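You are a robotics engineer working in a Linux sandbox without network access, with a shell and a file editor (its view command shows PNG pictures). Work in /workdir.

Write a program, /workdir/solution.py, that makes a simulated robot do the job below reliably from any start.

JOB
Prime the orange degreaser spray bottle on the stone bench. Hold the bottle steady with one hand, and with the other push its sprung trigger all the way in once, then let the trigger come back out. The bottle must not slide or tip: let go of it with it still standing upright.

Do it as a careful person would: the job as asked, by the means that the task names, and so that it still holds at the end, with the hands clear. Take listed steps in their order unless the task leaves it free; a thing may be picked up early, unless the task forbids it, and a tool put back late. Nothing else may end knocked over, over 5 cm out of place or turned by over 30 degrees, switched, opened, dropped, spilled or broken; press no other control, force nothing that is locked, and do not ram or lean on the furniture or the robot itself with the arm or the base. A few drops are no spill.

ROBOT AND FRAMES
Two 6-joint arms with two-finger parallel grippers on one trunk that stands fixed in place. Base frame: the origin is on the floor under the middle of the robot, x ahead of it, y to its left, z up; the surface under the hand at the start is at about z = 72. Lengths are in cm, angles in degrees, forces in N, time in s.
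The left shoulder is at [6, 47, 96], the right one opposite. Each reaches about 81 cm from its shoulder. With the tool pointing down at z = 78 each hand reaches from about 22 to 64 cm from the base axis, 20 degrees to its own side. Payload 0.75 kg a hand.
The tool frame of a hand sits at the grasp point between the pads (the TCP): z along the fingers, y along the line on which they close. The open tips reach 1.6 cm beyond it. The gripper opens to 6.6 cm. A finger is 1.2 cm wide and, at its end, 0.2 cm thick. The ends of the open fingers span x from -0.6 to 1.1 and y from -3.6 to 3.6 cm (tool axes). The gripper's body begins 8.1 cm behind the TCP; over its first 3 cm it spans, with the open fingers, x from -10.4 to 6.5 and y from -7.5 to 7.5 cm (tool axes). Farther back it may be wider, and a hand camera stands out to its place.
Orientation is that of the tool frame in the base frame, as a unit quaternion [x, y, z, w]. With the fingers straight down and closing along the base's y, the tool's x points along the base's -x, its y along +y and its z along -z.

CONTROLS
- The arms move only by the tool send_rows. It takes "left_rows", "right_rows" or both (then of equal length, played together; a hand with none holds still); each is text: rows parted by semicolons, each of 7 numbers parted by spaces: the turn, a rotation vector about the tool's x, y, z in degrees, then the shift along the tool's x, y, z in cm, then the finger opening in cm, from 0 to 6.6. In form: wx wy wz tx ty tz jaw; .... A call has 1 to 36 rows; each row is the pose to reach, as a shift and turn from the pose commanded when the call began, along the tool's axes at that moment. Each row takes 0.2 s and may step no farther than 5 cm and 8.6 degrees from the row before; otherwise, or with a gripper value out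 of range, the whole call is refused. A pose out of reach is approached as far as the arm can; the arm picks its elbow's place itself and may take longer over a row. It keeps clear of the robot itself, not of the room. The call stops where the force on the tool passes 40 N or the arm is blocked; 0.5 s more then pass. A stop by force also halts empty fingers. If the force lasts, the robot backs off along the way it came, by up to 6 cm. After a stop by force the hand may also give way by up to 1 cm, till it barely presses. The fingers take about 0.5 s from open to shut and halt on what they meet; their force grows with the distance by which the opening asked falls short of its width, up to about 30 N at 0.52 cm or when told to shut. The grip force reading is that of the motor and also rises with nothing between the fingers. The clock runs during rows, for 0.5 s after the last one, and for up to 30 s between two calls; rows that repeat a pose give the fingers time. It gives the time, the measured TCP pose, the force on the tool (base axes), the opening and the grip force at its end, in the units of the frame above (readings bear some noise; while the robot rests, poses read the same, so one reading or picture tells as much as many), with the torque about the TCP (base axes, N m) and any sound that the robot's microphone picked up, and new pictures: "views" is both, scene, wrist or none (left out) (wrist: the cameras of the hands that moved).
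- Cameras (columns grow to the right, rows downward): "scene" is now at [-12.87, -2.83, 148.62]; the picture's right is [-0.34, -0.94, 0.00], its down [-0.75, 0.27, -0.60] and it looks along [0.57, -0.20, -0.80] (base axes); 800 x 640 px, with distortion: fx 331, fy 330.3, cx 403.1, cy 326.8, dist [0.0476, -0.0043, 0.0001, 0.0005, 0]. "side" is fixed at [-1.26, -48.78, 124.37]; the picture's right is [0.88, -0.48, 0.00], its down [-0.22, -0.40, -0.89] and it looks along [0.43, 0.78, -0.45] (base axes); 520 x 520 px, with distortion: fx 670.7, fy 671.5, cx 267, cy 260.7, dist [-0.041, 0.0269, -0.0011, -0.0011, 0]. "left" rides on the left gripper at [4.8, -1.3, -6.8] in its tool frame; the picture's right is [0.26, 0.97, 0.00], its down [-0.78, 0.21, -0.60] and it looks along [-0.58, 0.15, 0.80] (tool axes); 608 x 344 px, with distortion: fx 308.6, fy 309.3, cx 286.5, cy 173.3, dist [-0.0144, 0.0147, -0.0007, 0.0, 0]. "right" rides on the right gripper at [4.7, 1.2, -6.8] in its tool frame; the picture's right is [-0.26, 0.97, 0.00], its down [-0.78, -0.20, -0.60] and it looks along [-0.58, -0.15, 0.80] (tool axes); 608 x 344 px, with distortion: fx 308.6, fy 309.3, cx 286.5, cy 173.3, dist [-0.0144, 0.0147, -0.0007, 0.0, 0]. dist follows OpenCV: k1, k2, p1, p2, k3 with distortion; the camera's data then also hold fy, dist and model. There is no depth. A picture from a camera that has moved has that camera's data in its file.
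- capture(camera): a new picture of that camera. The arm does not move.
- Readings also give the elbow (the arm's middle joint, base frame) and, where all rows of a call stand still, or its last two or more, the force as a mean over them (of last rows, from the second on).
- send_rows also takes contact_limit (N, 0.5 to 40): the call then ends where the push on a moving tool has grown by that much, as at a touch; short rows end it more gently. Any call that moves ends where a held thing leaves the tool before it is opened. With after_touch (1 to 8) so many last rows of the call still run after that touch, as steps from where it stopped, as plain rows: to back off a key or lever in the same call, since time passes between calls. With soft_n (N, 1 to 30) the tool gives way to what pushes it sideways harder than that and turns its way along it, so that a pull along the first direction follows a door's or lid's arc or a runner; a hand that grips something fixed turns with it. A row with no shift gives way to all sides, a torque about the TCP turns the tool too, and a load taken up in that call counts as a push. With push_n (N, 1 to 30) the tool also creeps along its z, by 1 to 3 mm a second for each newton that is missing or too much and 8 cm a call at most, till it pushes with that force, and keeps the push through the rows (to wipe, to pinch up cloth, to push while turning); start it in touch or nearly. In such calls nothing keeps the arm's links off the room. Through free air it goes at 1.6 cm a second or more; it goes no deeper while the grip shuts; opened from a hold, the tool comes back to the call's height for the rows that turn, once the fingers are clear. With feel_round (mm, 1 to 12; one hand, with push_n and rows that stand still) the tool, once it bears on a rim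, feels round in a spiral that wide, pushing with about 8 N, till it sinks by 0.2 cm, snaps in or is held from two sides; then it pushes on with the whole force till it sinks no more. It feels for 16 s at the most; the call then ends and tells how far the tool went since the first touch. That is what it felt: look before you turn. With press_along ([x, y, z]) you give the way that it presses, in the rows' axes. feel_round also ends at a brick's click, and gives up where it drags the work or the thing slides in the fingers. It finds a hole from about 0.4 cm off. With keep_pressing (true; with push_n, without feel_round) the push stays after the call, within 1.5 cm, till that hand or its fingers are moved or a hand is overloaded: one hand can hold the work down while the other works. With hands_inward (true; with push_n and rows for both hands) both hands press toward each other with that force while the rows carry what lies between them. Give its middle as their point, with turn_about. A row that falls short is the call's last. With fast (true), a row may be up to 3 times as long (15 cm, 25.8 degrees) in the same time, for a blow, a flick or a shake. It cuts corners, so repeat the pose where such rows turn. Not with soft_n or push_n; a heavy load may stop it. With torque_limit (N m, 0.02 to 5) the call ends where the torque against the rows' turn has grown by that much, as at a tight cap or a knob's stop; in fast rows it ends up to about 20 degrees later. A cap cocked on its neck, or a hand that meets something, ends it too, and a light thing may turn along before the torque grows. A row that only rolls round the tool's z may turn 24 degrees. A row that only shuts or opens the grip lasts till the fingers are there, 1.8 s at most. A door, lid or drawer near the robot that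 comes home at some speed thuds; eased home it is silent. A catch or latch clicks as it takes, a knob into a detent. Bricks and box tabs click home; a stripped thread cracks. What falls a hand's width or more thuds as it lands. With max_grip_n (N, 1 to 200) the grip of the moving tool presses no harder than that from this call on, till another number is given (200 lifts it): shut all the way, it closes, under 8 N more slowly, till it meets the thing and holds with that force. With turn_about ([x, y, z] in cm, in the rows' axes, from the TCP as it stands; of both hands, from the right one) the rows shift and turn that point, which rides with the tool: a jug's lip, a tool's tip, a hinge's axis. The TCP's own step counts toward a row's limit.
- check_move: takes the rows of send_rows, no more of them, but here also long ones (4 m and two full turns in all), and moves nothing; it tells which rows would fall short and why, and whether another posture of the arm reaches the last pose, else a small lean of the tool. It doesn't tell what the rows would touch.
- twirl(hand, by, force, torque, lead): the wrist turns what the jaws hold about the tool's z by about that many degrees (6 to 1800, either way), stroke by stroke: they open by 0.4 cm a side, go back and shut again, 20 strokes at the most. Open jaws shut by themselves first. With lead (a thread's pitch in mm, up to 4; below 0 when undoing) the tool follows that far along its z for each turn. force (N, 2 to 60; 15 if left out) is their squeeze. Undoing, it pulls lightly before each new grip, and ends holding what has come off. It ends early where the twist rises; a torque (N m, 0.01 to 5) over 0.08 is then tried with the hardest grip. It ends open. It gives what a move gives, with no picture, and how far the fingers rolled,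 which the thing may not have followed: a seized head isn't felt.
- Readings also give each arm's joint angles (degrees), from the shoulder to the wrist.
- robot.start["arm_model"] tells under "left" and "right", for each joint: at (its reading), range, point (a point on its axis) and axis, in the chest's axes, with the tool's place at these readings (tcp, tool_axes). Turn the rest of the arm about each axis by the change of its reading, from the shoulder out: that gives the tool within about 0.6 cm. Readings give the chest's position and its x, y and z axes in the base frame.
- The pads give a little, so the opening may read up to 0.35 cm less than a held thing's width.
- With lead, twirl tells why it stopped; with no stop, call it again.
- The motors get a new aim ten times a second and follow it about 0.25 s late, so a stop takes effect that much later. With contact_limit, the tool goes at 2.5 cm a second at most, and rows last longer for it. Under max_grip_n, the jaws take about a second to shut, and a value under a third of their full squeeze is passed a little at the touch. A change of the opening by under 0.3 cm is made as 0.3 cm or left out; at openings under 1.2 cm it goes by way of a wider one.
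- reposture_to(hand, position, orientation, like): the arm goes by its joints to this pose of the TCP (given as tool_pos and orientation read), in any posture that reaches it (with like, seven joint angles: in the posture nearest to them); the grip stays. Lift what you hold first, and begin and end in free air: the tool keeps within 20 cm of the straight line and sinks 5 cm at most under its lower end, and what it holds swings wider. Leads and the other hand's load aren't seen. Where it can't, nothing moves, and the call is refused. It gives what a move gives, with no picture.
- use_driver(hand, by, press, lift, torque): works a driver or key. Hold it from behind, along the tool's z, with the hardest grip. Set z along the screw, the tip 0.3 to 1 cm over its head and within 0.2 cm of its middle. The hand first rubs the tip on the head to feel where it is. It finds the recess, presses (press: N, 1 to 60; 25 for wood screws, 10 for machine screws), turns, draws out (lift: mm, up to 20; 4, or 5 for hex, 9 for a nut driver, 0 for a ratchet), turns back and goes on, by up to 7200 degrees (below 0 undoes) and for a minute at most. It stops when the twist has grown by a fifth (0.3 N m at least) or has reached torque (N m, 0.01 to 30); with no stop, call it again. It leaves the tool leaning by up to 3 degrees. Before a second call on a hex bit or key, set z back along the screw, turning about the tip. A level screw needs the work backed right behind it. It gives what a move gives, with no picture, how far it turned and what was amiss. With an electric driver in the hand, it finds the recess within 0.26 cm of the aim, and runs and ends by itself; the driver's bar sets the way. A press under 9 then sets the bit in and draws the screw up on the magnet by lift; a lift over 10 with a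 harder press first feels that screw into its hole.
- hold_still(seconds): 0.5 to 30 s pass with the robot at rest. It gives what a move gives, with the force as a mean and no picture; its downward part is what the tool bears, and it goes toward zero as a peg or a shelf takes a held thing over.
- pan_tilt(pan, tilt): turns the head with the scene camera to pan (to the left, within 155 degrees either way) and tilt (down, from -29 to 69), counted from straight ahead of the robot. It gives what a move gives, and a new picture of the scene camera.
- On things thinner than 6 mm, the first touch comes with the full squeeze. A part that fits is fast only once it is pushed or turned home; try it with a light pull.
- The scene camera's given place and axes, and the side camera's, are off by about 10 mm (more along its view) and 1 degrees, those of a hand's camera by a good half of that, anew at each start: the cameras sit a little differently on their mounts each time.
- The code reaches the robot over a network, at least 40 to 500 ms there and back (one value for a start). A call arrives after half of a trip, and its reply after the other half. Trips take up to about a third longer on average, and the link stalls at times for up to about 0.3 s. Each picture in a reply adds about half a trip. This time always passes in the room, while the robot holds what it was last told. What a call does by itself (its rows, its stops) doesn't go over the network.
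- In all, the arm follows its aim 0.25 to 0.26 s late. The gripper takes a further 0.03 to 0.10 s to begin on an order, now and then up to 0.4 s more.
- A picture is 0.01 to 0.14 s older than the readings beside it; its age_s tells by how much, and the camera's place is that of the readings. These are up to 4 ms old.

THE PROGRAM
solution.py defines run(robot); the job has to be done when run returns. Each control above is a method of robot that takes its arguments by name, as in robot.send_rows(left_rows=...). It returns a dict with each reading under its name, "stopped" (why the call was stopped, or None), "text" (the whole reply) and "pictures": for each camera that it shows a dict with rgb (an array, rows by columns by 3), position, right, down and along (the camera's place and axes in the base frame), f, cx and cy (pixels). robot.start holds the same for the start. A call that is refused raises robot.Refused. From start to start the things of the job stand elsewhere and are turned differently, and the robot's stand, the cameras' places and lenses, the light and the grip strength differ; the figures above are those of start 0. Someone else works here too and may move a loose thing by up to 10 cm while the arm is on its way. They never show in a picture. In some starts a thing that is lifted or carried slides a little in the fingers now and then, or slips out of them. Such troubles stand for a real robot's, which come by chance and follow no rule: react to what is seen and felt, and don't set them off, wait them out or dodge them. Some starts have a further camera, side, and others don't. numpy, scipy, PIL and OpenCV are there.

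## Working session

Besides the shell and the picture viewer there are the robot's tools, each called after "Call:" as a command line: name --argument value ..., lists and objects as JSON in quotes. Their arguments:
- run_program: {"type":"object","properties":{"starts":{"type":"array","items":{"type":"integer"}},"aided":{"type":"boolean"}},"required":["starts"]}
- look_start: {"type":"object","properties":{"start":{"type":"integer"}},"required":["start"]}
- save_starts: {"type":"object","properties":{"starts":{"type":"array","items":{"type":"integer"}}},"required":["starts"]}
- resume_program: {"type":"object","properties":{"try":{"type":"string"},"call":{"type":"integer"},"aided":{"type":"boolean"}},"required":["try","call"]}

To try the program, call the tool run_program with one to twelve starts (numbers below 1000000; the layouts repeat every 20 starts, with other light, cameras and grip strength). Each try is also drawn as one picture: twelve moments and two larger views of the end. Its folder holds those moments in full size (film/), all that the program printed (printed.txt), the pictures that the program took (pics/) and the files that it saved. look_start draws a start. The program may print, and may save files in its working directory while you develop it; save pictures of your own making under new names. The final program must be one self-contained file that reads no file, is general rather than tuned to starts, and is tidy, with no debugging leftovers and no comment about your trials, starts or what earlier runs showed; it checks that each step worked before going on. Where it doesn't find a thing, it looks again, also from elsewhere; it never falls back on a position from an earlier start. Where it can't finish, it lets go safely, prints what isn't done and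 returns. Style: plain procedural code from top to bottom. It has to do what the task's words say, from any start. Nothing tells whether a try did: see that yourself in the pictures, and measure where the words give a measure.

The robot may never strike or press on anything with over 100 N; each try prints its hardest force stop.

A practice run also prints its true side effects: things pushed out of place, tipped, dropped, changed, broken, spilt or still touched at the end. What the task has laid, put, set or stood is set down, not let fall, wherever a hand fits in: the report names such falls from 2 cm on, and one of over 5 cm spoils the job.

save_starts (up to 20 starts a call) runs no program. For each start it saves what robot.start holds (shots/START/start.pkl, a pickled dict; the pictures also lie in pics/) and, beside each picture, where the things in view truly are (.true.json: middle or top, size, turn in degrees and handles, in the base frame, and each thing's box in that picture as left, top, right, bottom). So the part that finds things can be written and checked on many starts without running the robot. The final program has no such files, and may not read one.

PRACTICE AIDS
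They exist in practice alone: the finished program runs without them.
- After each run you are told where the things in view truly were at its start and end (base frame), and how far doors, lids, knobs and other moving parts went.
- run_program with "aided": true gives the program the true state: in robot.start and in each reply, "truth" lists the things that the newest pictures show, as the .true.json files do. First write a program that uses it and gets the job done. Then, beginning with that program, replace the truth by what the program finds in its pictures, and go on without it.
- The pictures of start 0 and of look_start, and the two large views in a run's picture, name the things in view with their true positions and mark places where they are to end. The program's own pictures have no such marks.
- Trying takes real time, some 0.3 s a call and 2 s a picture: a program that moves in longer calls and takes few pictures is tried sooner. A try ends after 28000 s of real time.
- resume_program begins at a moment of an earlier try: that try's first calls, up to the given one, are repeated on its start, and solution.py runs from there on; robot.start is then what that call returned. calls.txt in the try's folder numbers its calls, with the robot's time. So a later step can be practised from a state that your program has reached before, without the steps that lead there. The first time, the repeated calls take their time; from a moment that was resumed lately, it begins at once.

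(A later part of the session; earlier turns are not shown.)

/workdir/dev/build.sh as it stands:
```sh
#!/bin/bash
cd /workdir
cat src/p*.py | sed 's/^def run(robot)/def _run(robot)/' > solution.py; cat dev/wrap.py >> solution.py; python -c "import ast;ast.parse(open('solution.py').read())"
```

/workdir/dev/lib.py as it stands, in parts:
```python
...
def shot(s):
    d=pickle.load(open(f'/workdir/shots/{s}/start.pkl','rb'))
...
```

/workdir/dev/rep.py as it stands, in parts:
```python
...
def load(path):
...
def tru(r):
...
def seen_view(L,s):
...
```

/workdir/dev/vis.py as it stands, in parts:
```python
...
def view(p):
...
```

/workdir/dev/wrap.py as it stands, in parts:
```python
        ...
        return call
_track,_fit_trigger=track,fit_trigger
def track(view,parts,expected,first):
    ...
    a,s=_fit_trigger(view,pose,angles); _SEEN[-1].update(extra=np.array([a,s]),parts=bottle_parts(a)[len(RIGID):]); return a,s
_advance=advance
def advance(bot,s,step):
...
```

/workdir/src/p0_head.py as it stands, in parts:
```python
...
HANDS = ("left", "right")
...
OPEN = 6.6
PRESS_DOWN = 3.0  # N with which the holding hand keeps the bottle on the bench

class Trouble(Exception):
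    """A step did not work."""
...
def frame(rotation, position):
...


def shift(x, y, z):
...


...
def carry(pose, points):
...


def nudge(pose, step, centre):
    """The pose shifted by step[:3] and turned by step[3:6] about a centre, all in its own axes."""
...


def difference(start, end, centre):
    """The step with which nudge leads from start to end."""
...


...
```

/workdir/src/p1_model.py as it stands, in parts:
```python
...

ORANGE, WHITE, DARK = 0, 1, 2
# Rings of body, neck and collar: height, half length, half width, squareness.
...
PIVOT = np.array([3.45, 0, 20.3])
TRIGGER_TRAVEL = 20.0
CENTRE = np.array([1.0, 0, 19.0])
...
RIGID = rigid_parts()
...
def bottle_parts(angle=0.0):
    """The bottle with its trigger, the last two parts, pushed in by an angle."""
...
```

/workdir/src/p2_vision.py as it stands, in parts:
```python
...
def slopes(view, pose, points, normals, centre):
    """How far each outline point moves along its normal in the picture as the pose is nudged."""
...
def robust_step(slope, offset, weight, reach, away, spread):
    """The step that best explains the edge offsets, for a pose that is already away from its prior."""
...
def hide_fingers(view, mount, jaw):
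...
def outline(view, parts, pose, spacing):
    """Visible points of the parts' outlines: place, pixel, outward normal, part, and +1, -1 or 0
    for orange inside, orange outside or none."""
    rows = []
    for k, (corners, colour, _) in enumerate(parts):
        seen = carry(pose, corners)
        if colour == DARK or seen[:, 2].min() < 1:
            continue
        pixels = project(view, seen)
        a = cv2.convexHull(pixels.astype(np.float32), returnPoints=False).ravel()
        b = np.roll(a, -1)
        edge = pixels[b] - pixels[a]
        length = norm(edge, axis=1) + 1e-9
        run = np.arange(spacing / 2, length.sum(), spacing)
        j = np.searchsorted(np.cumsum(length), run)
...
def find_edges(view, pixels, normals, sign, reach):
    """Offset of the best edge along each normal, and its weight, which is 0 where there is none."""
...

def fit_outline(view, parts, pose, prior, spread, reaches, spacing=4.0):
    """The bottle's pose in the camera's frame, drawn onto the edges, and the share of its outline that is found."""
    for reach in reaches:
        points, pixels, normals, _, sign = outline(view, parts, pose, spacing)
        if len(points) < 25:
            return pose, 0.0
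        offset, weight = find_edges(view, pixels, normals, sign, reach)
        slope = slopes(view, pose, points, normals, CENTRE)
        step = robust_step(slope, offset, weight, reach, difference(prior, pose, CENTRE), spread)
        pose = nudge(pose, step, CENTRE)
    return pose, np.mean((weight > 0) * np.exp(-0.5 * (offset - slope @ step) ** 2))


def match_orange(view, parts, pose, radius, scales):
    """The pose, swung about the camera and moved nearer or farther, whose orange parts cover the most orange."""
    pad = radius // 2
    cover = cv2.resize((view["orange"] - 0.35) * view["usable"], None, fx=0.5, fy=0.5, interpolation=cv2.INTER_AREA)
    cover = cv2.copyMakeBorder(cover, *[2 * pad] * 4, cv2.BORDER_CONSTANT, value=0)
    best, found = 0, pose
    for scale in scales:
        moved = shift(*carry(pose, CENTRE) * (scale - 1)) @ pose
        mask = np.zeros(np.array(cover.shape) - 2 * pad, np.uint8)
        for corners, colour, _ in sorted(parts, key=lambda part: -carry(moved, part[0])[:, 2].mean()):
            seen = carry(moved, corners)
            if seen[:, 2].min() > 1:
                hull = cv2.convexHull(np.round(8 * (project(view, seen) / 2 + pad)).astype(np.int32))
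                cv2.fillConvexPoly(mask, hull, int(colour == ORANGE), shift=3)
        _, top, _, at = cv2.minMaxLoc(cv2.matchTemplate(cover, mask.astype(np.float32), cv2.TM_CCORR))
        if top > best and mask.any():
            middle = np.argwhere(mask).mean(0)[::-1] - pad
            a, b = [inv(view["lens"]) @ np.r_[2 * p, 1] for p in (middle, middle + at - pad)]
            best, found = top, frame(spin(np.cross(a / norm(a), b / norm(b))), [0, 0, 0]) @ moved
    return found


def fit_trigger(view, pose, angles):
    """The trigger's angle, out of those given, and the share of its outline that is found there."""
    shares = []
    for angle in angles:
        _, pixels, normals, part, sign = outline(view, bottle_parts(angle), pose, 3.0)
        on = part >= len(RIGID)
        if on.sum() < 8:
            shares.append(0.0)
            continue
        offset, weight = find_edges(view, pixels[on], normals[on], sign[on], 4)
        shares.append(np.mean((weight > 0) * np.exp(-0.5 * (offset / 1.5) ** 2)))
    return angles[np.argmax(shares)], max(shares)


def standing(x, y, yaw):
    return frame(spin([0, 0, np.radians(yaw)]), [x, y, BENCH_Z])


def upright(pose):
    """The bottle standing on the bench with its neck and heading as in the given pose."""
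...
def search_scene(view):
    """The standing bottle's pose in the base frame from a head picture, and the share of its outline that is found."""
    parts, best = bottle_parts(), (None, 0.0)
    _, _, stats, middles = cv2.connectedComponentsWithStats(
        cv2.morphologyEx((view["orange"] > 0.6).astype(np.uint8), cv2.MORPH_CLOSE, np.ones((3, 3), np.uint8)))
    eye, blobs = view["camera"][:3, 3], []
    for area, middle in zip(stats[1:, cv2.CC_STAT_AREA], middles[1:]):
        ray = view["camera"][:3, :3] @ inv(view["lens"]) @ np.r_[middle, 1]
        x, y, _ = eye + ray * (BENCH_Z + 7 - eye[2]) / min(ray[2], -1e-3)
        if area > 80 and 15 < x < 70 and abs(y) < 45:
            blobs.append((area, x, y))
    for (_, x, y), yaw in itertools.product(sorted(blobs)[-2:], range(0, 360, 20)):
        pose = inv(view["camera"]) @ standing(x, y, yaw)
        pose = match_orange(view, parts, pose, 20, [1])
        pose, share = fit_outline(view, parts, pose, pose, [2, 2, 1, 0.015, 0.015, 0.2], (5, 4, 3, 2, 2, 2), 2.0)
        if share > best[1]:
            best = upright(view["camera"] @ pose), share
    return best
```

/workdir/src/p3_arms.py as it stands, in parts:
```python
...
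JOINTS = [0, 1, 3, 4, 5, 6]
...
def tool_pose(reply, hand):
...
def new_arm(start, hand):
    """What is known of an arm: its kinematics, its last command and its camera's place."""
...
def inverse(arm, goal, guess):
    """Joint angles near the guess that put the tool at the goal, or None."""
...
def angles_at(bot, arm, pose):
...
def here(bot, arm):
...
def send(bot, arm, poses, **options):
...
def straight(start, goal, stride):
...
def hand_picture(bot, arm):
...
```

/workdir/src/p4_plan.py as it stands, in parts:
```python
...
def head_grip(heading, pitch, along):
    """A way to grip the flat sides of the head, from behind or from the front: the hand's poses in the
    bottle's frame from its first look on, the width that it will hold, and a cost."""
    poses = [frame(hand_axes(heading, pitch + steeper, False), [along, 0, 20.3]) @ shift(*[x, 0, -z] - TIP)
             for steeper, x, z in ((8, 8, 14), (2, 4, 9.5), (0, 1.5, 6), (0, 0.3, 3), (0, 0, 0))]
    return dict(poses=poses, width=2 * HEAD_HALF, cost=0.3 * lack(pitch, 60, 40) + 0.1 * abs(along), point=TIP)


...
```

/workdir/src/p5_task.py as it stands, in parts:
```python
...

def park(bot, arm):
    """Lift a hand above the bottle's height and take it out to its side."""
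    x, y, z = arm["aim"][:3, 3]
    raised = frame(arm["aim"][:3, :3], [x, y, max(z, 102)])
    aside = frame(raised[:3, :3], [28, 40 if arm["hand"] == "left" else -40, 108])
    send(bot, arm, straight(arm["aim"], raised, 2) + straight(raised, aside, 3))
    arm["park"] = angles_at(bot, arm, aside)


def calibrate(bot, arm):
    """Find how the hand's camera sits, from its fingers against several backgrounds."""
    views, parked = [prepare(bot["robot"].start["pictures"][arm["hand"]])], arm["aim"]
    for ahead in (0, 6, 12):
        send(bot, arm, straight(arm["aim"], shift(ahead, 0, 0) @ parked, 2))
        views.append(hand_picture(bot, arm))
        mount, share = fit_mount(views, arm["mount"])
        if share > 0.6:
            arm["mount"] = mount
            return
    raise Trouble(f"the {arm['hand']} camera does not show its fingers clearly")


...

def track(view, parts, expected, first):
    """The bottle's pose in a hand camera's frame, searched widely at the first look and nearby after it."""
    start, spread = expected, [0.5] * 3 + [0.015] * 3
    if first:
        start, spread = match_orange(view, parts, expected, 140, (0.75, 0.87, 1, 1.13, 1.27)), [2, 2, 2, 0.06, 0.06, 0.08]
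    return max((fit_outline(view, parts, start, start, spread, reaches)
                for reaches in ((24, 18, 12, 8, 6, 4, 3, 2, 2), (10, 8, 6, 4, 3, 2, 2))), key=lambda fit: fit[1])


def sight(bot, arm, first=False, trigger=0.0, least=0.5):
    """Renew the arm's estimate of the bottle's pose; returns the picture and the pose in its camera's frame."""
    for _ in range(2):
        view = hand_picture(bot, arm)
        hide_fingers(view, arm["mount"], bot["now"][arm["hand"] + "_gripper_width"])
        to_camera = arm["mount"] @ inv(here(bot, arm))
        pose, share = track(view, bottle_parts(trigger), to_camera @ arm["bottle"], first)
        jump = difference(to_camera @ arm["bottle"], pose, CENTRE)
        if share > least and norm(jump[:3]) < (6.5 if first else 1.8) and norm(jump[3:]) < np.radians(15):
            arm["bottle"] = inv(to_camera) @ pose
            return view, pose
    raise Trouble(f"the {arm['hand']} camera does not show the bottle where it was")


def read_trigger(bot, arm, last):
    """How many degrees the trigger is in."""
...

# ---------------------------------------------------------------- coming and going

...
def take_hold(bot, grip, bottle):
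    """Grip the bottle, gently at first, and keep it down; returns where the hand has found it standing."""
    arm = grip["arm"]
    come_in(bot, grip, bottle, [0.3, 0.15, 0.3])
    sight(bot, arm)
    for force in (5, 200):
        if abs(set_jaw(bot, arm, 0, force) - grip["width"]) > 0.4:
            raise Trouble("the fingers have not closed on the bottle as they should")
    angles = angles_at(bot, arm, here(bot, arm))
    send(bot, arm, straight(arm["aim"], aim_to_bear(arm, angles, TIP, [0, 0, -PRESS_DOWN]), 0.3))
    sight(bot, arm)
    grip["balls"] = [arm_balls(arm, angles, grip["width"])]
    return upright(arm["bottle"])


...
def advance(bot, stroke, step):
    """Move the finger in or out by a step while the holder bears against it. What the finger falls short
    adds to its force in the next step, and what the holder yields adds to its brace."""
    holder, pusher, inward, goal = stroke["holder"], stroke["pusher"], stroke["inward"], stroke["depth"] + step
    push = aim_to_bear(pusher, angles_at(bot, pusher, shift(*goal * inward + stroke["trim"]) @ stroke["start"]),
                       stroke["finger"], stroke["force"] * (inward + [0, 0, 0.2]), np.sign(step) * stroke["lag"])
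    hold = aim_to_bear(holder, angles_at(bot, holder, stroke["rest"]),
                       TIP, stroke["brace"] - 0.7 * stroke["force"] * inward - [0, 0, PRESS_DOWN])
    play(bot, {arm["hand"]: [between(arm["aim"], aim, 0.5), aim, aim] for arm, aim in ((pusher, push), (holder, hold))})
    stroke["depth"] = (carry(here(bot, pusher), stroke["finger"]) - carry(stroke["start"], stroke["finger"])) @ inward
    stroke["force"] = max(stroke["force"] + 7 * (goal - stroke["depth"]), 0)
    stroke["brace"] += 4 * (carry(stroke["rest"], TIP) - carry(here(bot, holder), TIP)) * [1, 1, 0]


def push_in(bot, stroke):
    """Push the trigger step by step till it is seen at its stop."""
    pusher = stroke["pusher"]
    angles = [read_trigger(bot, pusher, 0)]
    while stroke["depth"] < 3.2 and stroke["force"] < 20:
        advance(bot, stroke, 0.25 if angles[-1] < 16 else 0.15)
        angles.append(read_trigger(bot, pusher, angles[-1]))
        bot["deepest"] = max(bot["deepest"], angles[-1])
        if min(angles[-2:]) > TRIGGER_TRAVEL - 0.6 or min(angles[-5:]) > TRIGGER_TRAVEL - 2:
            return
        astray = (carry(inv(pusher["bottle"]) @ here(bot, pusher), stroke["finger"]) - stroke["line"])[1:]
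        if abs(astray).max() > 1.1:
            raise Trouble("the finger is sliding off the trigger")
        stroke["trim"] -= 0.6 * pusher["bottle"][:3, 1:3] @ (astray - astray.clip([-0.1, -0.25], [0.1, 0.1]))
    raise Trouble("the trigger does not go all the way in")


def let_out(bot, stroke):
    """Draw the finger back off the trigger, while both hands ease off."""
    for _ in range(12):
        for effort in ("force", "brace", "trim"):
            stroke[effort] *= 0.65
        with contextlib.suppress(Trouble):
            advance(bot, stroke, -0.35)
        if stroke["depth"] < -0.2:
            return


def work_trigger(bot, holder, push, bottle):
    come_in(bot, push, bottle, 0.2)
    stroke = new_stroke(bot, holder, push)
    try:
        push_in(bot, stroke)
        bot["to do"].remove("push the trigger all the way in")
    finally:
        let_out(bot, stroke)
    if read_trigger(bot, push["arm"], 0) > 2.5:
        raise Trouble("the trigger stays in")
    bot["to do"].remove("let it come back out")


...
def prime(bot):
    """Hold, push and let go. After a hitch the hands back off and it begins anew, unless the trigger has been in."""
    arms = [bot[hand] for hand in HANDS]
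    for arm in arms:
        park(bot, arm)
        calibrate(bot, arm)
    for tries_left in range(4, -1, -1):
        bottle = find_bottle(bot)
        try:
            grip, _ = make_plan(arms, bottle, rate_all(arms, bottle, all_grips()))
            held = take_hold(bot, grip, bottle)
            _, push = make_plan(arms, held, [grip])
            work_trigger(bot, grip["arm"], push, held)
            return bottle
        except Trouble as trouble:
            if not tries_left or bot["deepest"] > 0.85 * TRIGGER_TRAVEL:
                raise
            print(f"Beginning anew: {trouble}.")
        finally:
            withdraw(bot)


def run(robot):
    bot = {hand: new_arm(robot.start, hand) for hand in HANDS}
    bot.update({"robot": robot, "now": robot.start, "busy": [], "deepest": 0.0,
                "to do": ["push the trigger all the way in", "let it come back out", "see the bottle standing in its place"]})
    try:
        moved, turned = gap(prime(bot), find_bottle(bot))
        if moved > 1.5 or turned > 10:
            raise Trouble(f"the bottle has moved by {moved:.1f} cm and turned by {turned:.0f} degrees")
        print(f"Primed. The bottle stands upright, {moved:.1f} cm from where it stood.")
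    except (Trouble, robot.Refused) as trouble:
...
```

View /workdir/tmp/a.png

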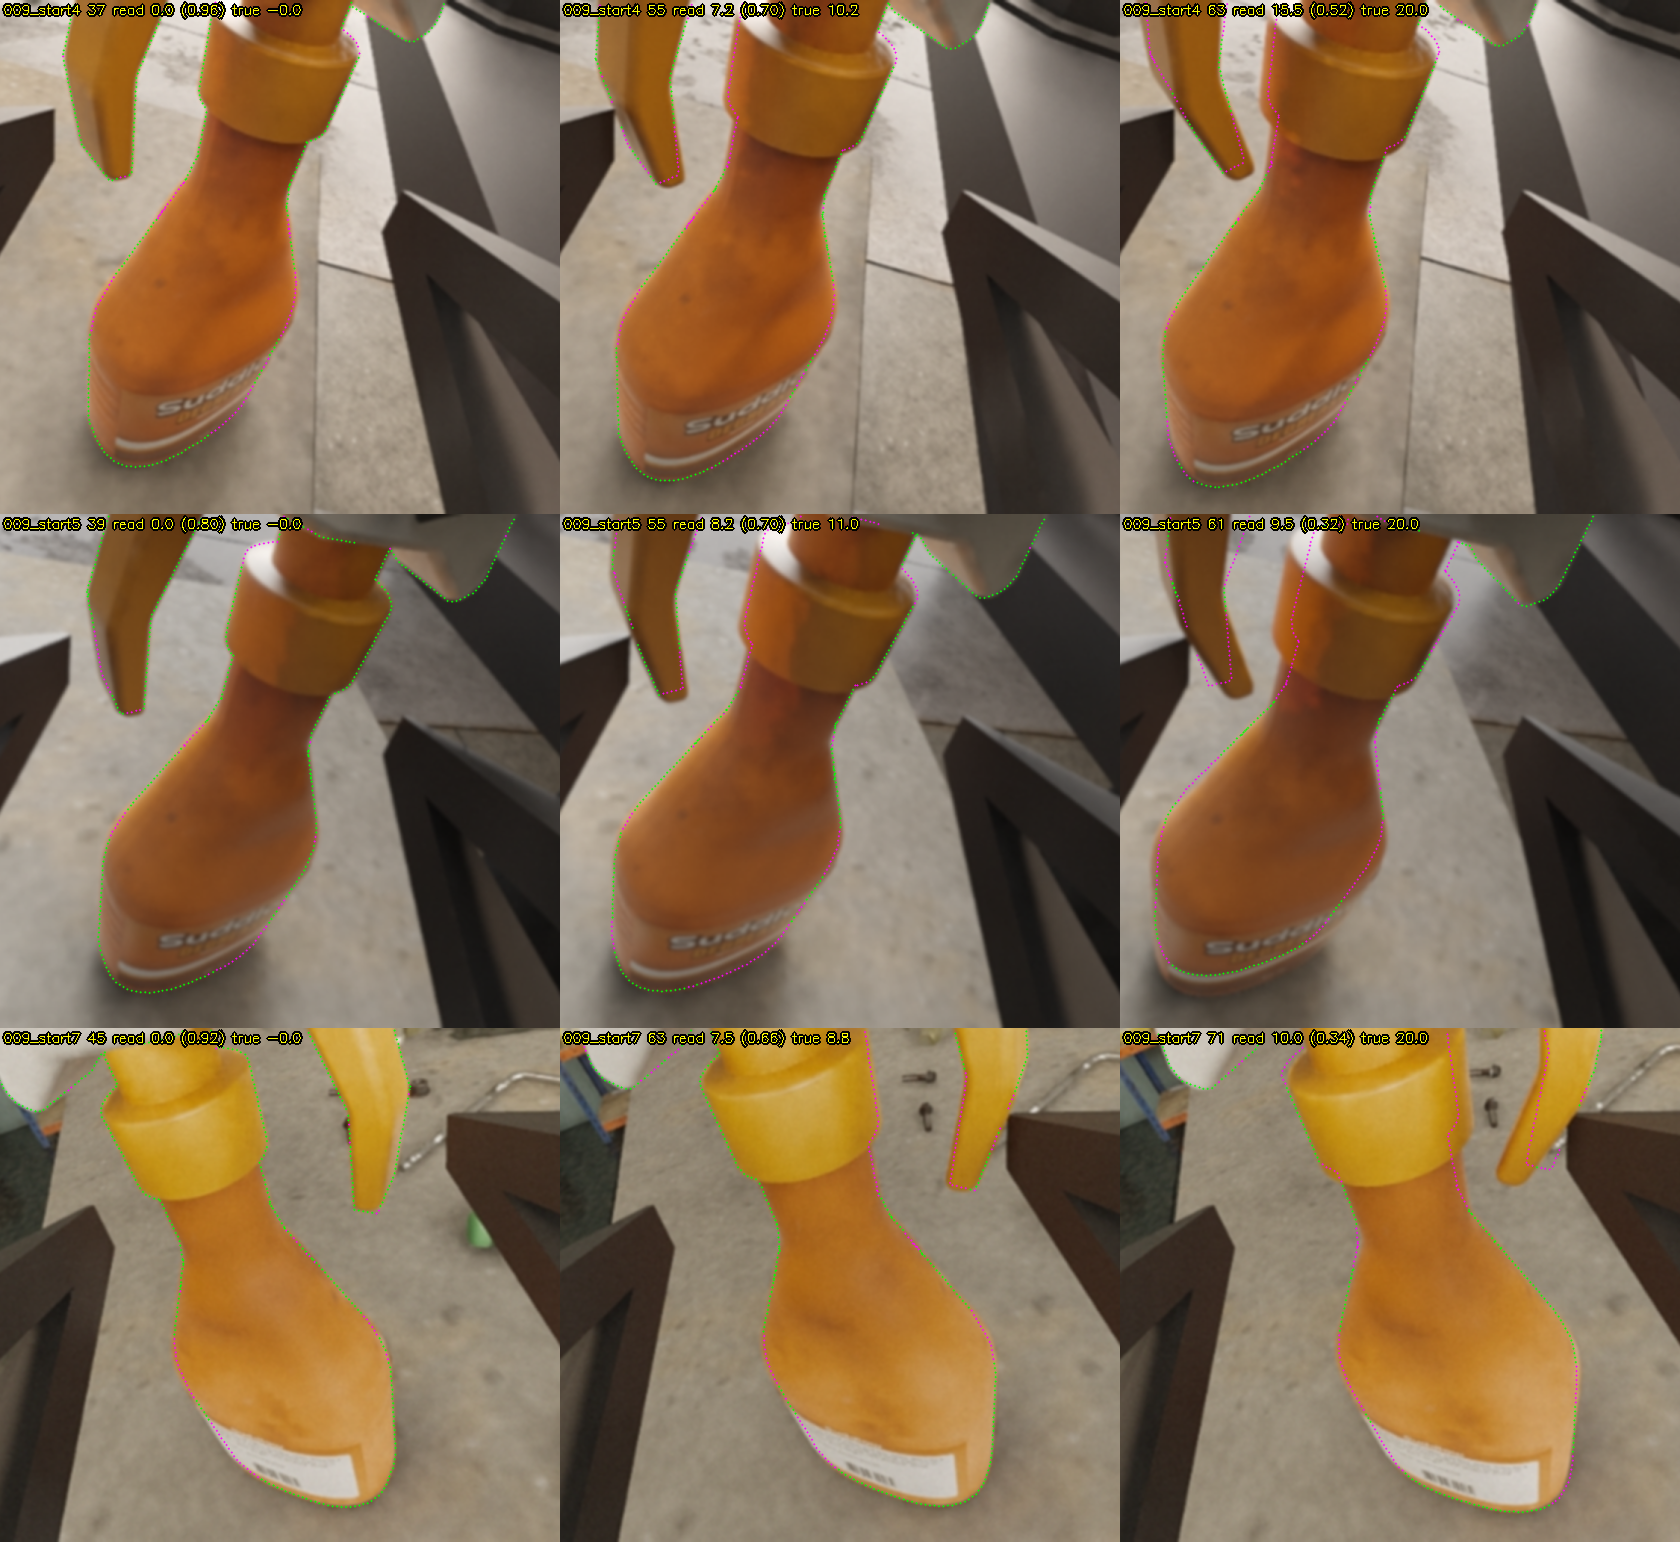

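```bash
cd /workdir && python - <<'EOF'
p=open('src/p2_vision.py').read()
a=p.index('def fit_outline('); b=p.index('def match_orange(')
p=p[:a]+'''def fit_outline(view, pose, angle, spread, reaches, spacing=4.0):
    """The bottle's pose in the camera's frame and its trigger's angle, drawn onto the edges from a guess that is
    good to the given spread, with the shares of the whole outline and of the trigger's that are found."""
    guess, guessed_angle = pose, angle
    for reach in reaches:
        points, pixels, normals, part, sign = outline(view, bottle_parts(angle), pose, spacing)
        if len(points) < 25:
            return dict(pose=pose, angle=angle, share=0.0, trigger_share=0.0)
        offset, weight = find_edges(view, pixels, normals, sign, reach)
        slope, on_trigger = slopes(view, pose, points, normals, CENTRE), part >= len(RIGID)
        slope = np.column_stack([slope, np.radians(slopes(view, pose, points, normals, PIVOT)[:, 4]) * on_trigger])
        step = robust_step(slope, offset, weight, reach, np.r_[difference(guess, pose, CENTRE), angle - guessed_angle], spread)
        pose, angle = nudge(pose, step, CENTRE), angle + step[6]
    found = (weight > 0) * np.exp(-0.5 * (offset - slope @ step) ** 2)
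    return dict(pose=pose, angle=angle, share=found.mean(), trigger_share=found[on_trigger].sum() / max(on_trigger.sum(), 15))


'''+p[b:]
a=p.index('def fit_trigger('); b=p.index('def standing(')
p=p[:a]+'''def track(view, expected, first=False, trigger=None):
    """The best fit in a hand camera's picture: searched widely at a first look and nearby after it. The trigger
    is taken to be out, unless its last angle is given."""
    if first:
        expected = match_orange(view, expected, 140, (0.75, 0.87, 1, 1.13, 1.27))
        spread, angles = [2, 2, 2, 0.06, 0.06, 0.08, 0.01], [0]
    elif trigger is None:
        spread, angles = [0.5] * 3 + [0.015] * 3 + [0.01], [0]
    else:
        spread, angles = [0.3] * 3 + [0.008] * 3 + [10], trigger + np.array([-4, 0, 4, 8])
    return max((fit_outline(view, expected, angle, spread, reaches) for angle in angles
                for reaches in ((24, 18, 12, 8, 6, 4, 3, 2, 2), (10, 8, 6, 4, 3, 2, 2))), key=lambda fit: fit["share"])


'''+p[b:]
p=p.replace('def match_orange(view, parts, pose,','def match_orange(view, pose,').replace('in sorted(parts, key=lambda part: -carry(moved','in sorted(bottle_parts(), key=lambda part: -carry(moved')
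p=p.replace('parts, best = bottle_parts(), (None, 0.0)','best = None, 0.0')
p=p.replace('''        pose = inv(view["camera"]) @ standing(x, y, yaw)
        pose = match_orange(view, parts, pose, 20, [1])
        pose, share = fit_outline(view, parts, pose, pose, [2, 2, 1, 0.015, 0.015, 0.2], (5, 4, 3, 2, 2, 2), 2.0)
        if share > best[1]:
            best = upright(view["camera"] @ pose), share
''','''        pose = match_orange(view, inv(view["camera"]) @ standing(x, y, yaw), 20, [1])
        fit = fit_outline(view, pose, 0, [2, 2, 1, 0.015, 0.015, 0.2, 0.01], (5, 4, 3, 2, 2, 2), 2.0)
        if fit["share"] > best[1]:
            best = upright(view["camera"] @ fit["pose"]), fit["share"]
''')
p=p.replace("        if colour == DARK or seen[:, 2].min() < 1:","        if seen[:, 2].min() < 1:")
open('src/p2_vision.py','w').write(p)
p=open('src/p1_model.py').read()
p=p.replace('ORANGE, WHITE, DARK = 0, 1, 2','ORANGE, WHITE = 0, 1')
open('src/p1_model.py','w').write(p)
p=open('src/p5_task.py').read()
a=p.index('def track('); b=p.index('def sight(')
open('src/p5_task.py','w').write(p[:a]+p[b:])
EOF
cd dev; cat > t18.py <<'EOF'
from rep import *
from multiprocessing import Pool
def go(path):
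    L,S=load(path); rows=[]; B=None; t0=time.time(); n=0
    for k,s in enumerate(S):
        if s['extra'] is None:
            if B is not None: break
            continue
        r=L[s['call']-1][3]; h=s['hand']; tc=s['mount']@inv(tool_pose(r,h)); g=tru(r)[1]
        if B is None: B=inv(tc)@s['expected']; B0=B; a=0
        if 'push_in' not in L[s['call']-1][0]: a=0
        f=track(seen_view(L,s),tc@B,trigger=a); a=f['angle']; B=inv(tc)@f['pose']; n+=1
        if g: rows.append((g['now'],a,f['share'],f['trigger_share'],*difference(B0,B,CENTRE)[:3],np.degrees(norm(difference(B0,B,CENTRE)[3:])),tru(r)[0]['tilt']))
    if not rows: return path
    R=np.array(rows); e=R[:,1]-R[:,0]; top=R[:,0]>19.95; ok=R[:,8]<2
    return '%s err %.1f..%.1f  at stop %s  q %.2f tq %.2f drift %s rot %.1f  %.2fs'%(path[14:],e.min(),e.max(),R[top,1].round(1)[:6],R[:,2].min(),R[:,3].min(),abs(R[ok,4:7]).max(0),R[ok,7].max(),(time.time()-t0)/n)
if __name__=='__main__':
    for o in Pool(2).map(go,sorted(p for a in sys.argv[1:] for p in glob.glob('/workdir/runs/'+a+'*'))): print(o)
EOF
OMP_NUM_THREADS=1 python t18.py 006 007 008 009; python - <<'EOF'
from lib import *
for s in range(20):
    d,B=shot(s); print(s,d['left_tool_pos'],d['left_joint angles'][3],d['right_tool_pos'],d['right_joint angles'][3],B[:2,3].round())
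EOF
```

```text
006_start0 err 0.0..0.4  at stop [20.4 20.3]  q 0.80 tq 0.86 drift [0.43 0.4  0.09] rot 0.9  0.74s
006_start18 err -0.5..1.0  at stop [20.9 21. ]  q 0.73 tq 0.50 drift [0.32 0.12 0.13] rot 1.3  0.75s
006_start3 err 0.2..0.8  at stop [20.6 20.6]  q 0.76 tq 0.56 drift [0.24 0.26 0.13] rot 1.5  0.82s
006_start6 err -0.9..0.8  at stop [20.8 20.8]  q 0.79 tq 0.58 drift [0.29 0.08 0.08] rot 1.2  0.69s
007_start0 err 0.1..0.5  at stop [20.5 20.5]  q 0.80 tq 0.85 drift [0.29 0.19 0.1 ] rot 0.9  0.69s
007_start16 err 0.1..0.9  at stop []  q 0.76 tq 0.80 drift [0.15 0.27 0.2 ] rot 0.7  0.73s
007_start2 err -0.3..0.9  at stop [20.7]  q 0.69 tq 0.81 drift [0.36 0.32 0.1 ] rot 1.9  0.83s
007_start6 err -0.6..0.9  at stop [20.7 20.9]  q 0.67 tq 0.43 drift [0.32 0.22 0.06] rot 2.1  0.82s
008_start0 err 0.0..0.5  at stop [20.4 20.5]  q 0.78 tq 0.86 drift [0.23 0.09 0.14] rot 0.4  0.80s
008_start16 err -0.1..0.4  at stop [20.4]  q 0.76 tq 0.89 drift [0.16 0.18 0.11] rot 0.6  0.77s
008_start2 err 0.3..1.0  at stop [21.  20.9]  q 0.69 tq 0.84 drift [0.14 0.12 0.14] rot 0.7  0.89s
009_start1 err 0.1..0.5  at stop [20.4 20.4]  q 0.83 tq 0.88 drift [0.06 0.12 0.04] rot 0.6  0.84s
009_start10 err -0.6..0.8  at stop [20.5 20.6]  q 0.71 tq 0.72 drift [0.22 0.06 0.12] rot 1.9  0.87s
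/workdir/runs/009_start11
009_start3 err -0.0..0.8  at stop [20.7 20.8]  q 0.76 tq 0.85 drift [0.37 0.08 0.34] rot 1.1  0.96s
009_start4 err -1.3..0.5  at stop [20.4 20.5 20.3 20.2 20.3 19.9]  q 0.31 tq 0.51 drift [0.05 0.16 0.04] rot 0.7  1.00s
009_start5 err 0.2..0.7  at stop [20.7]  q 0.77 tq 0.79 drift [0.12 0.22 0.05] rot 0.8  0.97s
009_start7 err 0.4..1.3  at stop [21.1]  q 0.77 tq 0.66 drift [0.16 0.16 0.2 ] rot 0.8  0.74s
009_start8 err -0.3..0.9  at stop [20.9 20.9 20.9 20.9]  q 0.71 tq 0.83 drift [0.18 0.09 0.13] rot 1.0  1.17s
009_start9 err -0.8..0.6  at stop [20.6 20.6 20.3 20.6 20.1 20.4]  q 0.43 tq 0.50 drift [0.07 0.22 0.08] rot 0.7  0.70s
0 [34.15, 9.39, 103.75] 61.9 [32.9, -13.05, 103.37] 75.0 [34. -2.]
1 [34.7, 33.16, 95.79] 114.4 [35.1, -4.17, 97.73] 54.0 [38. 12.]
2 [48.46, 34.6, 99.05] 79.8 [28.66, -4.09, 94.49] 72.3 [47.  8.]
3 [47.86, 31.57, 97.89] 80.4 [34.17, -9.26, 98.62] 71.2 [50. 12.]
4 [34.89, 5.74, 99.35] 57.3 [37.27, -18.95, 101.55] 82.1 [29. -4.]
5 [38.76, 27.49, 96.87] 99.1 [40.27, -10.97, 93.58] 69.3 [44.  5.]
6 [38.05, 17.33, 98.76] 81.7 [33.71, -10.84, 102.17] 70.0 [38.  3.]
7 [32.28, 14.64, 102.79] 80.8 [37.4, -18.71, 101.24] 81.9 [43.  1.]
8 [34.94, 5.54, 98.79] 57.6 [43.39, -40.57, 95.57] 101.3 [ 40. -11.]
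9 [39.65, 30.8, 98.78] 98.3 [28.4, -5.59, 94.97] 76.5 [42. 12.]
10 [36.3, 20.69, 101.9] 86.7 [33.46, -11.5, 99.19] 77.5 [37.  1.]
11 [36.43, 44.93, 98.77] 113.1 [35.39, -0.78, 98.83] 31.8 [36. 16.]
12 [37.98, 24.26, 96.35] 96.9 [34.3, -8.78, 100.58] 66.1 [36.  5.]
13 [38.56, 16.28, 98.39] 79.2 [37.24, -18.93, 95.91] 90.4 [39. -4.]
14 [34.4, 8.4, 103.87] 57.7 [35.13, -22.69, 103.62] 89.2 [36. -8.]
15 [35.3, 2.62, 96.58] 49.4 [40.59, -26.49, 97.09] 93.7 [37. -9.]
16 [28.9, -1.53, 92.94] 53.3 [40.54, -43.24, 94.28] 110.1 [ 33. -16.]
17 [48.74, 34.55, 94.66] 84.8 [28.23, -6.36, 95.52] 78.4 [42.  7.]
18 [32.23, 14.65, 102.08] 82.2 [37.5, -18.45, 101.71] 80.4 [35. -2.]
19 [45.21, 39.5, 98.77] 92.0 [35.0, -5.0, 96.98] 58.8 [41. 12.]
```

```bash
cd /workdir && python - <<'EOF'
p=open('src/p5_task.py').read()
a=p.index('def park('); b=p.index('def calibrate(')
p=p[:a]+'''def park(bot, arm):
    """Lift a hand above the bottle's height and take it out to its side."""
    side, rise = 1 if arm["hand"] == "left" else -1, max(101 - arm["aim"][2, 3], 0)
    raised = shift(0, 0.8 * side * rise, rise) @ arm["aim"]
    aside = frame(raised[:3, :3], [28, 40 * side, 108])
    send(bot, arm, straight(arm["aim"], raised, 2) + straight(raised, aside, 3))
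    arm["park"] = angles_at(bot, arm, aside)


'''+p[b:]
a=p.index('def sight('); b=p.index('# ---------------------------------------------------------------- coming')
p=p[:a]+'''def sight(bot, arm, first=False, trigger=None):
    """Renew the arm's estimate of the bottle's pose; returns the trigger's angle."""
    for _ in range(2):
        view = hand_picture(bot, arm)
        hide_fingers(view, arm["mount"], bot["now"][arm["hand"] + "_gripper_width"])
        to_camera = arm["mount"] @ inv(here(bot, arm))
        fit = track(view, to_camera @ arm["bottle"], first, trigger)
        jump = difference(to_camera @ arm["bottle"], fit["pose"], CENTRE)
        clear = fit["share"] > 0.5 and (trigger is None or fit["trigger_share"] > 0.3)
        if clear and norm(jump[:3]) < (6.5 if first else 1.8) and norm(jump[3:]) < np.radians(15):
            arm["bottle"] = inv(to_camera) @ fit["pose"]
            return fit["angle"]
    raise Trouble(f"the {arm['hand']} camera does not show the bottle where it was")


'''+p[b:]
a=p.index('def push_in('); b=p.index('def let_out(')
p=p[:a]+'''def push_in(bot, stroke):
    """Push the trigger step by step till it is seen at its stop, or more force takes it no farther from nearly there."""
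    pusher, angle, moved_at = stroke["pusher"], 0.0, (0.0, 0.0)
    stood = pusher["bottle"]
    while stroke["depth"] < 3.2 and stroke["force"] < 18:
        bot["pushed in"] |= angle > TRIGGER_TRAVEL - 3.5
        advance(bot, stroke, 0.25 if angle < 16 else 0.15)
        before, angle = angle, sight(bot, pusher, trigger=angle)
        if angle > moved_at[0] + 0.7:
            moved_at = angle, stroke["force"]
        if min(before, angle) > TRIGGER_TRAVEL - 0.4 or (angle > TRIGGER_TRAVEL - 2.5 and stroke["force"] > moved_at[1] + 3):
            return
        yielded = difference(stood, pusher["bottle"], CENTRE)
        astray = (carry(inv(pusher["bottle"]) @ here(bot, pusher), stroke["finger"]) - stroke["line"])[1:]
        if norm(yielded[:3]) > 1 or norm(yielded[3:]) > np.radians(4):
            raise Trouble("the bottle gives way to the push")
        if abs(astray).max() > 1.1:
            raise Trouble("the finger is sliding off the trigger")
        stroke["trim"] -= 0.6 * pusher["bottle"][:3, 1:3] @ (astray - astray.clip([-0.12, -0.5], [0.12, 0.1]))
    raise Trouble("the trigger does not go all the way in")


'''+p[b:]
p=p.replace('if read_trigger(bot, push["arm"], 0) > 2.5:','if sight(bot, push["arm"], trigger=2) > 2.5:')
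p=p.replace('bot["deepest"] > 0.85 * TRIGGER_TRAVEL','bot["pushed in"]').replace('"deepest": 0.0','"pushed in": False')
p=p.replace('''        bot["pushed in"] |= angle > TRIGGER_TRAVEL - 3.5
        advance(bot, stroke, 0.25 if angle < 16 else 0.15)
        before, angle = angle, sight(bot, pusher, trigger=angle)
''','''        advance(bot, stroke, 0.25 if angle < 16 else 0.15)
        before, angle = angle, sight(bot, pusher, trigger=angle)
        bot["pushed in"] |= angle > TRIGGER_TRAVEL - 3.5
''')
p=p.replace('stroke["brace"] - 0.7 * stroke["force"] * inward - [0, 0, PRESS_DOWN])','stroke["brace"] - stroke["force"] * (0.7 * inward + [0, 0, 0.25]) - [0, 0, PRESS_DOWN])')
p=p.replace('[0, 0, -PRESS_DOWN]), 0.3))','[0, 0, -PRESS_DOWN]), 0.4))')
open('src/p5_task.py','w').write(p)
p=open('src/p0_head.py').read()
open('src/p0_head.py','w').write(p.replace('PRESS_DOWN = 3.0','PRESS_DOWN = 6.0'))
p=open('src/p4_plan.py').read()
open('src/p4_plan.py','w').write(p.replace('[along, 0, 20.3]','[along, 0, 20]'))
p=open('dev/wrap.py').read()
a=p.index('_track,_fit'); b=p.index('_advance=')
p=p[:a]+'''_track=track
def track(view,expected,first=False,trigger=None):
    f=_track(view,expected,first,trigger); arm=sys._getframe(1).f_locals['arm']
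    _SEEN.append(dict(call=len(_LOG),hand=arm['hand'],pose=f['pose'],share=f['share'],expected=expected,mount=arm['mount'],extra=None if trigger is None else np.array([f['angle'],f['trigger_share']]),parts=bottle_parts(f['angle'])[len(RIGID):],first=first))
    return f
'''+p[b:]
open('dev/wrap.py','w').write(p)
EOF
dev/build.sh; cd dev; python rep.py 009_start7 | grep -n "q 0\.[0-5]\|pan_tilt" | head; python - <<'EOF'
from lib import *
for s in range(20):
    d,B=shot(s); o=[]
    for h,side in zip(HANDS,(1,-1)):
        a=new_arm(d,h); rise=max(101-a['aim'][2,3],0); r=shift(0,.8*side*rise,rise)@a['aim']; q=np.array(d[h+'_joint angles'])[JOINTS]; m=[]
        for P in straight(a['aim'],r,2)+straight(r,frame(r[:3,:3],[28,40*side,108]),3):
            q=inverse(a,P,q); m.append(np.minimum(q-a['limits'][:,0],a['limits'][:,1]-q).min())
        o.append(round(min(m)))
    print(s,o,end='; ')
EOF
```

```text
8:7 pan_tilt  | [44.0, 0.2, 83.2] y142 t0 g-0.0
66:65    SEE r q 0.59 tip [ 1.06 -1.69 16.17] jump [-0.16  0.21  0.01] [-0.6 -0.5  0.9] [8.25 0.44]  | [44.0, 0.1, 83.2] y142 t0 g12.0
68:67    SEE r q 0.58 tip [ 0.97 -1.82 16.22] jump [-0.11  0.21 -0.07] [-0.5 -0.4  0.9] [9.5  0.38]  | [44.0, 0.1, 83.2] y142 t0 g14.9
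70:69    SEE r q 0.54 tip [ 0.82 -1.96 16.2 ] jump [-0.1   0.19  0.02] [-0.6 -0.5  0.7] [10.    0.35]  | [44.0, 0.1, 83.2] y143 t0 g18.6
72:71    SEE r q 0.53 tip [ 0.73 -1.94 16.2 ] jump [0.03 0.22 0.02] [-0.7 -0.1  0.9] [10.    0.34]  | [44.1, 0.2, 83.3] y143 t1 g20.0
97:96 pan_tilt  | [44.0, 0.2, 83.2] y143 t0 g-0.0
163:162    SEE r q 0.58 tip [ 0.41 -1.85 16.13] jump [0.12 0.07 0.22] [1.3 1.4 0.5] [14.25  0.35]  | [44.6, 1.1, 83.6] y145 t3 g20.0
165:164    SEE r q 0.58 tip [ 0.41 -1.61 16.17] jump [ 0.06 -0.05  0.3 ] [1.7 0.9 1. ] [17.    0.41]  | [44.7, 1.4, 83.9] y147 t5 g20.0
167:166    SEE r q 0.05 tip [-1.03 -1.56 17.58] jump [-0.01  0.75 -0.36] [ 0.   0.  -0.2]   | [42.1, -0.4, 83.9] y144 t5 g7.2
168:167    SEE r q 0.05 tip [-1.04 -1.55 17.57] jump [ 0.01  0.75 -0.32] [ 0.  -0.  -0.2]   | [42.1, -0.4, 83.9] y144 t5 g7.2
0 [31, 31]; 1 [31, 31]; 2 [31, 31]; 3 [31, 31]; 4 [31, 32]; 5 [31, 31]; 6 [31, 31]; 7 [31, 31]; 8 [31, 32]; 9 [31, 31]; 10 [31, 31]; 11 [31, 23]; 12 [31, 31]; 13 [31, 31]; 14 [29, 31]; 15 [31, 31]; 16 [31, 31]; 17 [31, 31]; 18 [31, 31]; 19 [31, 31]; 
```

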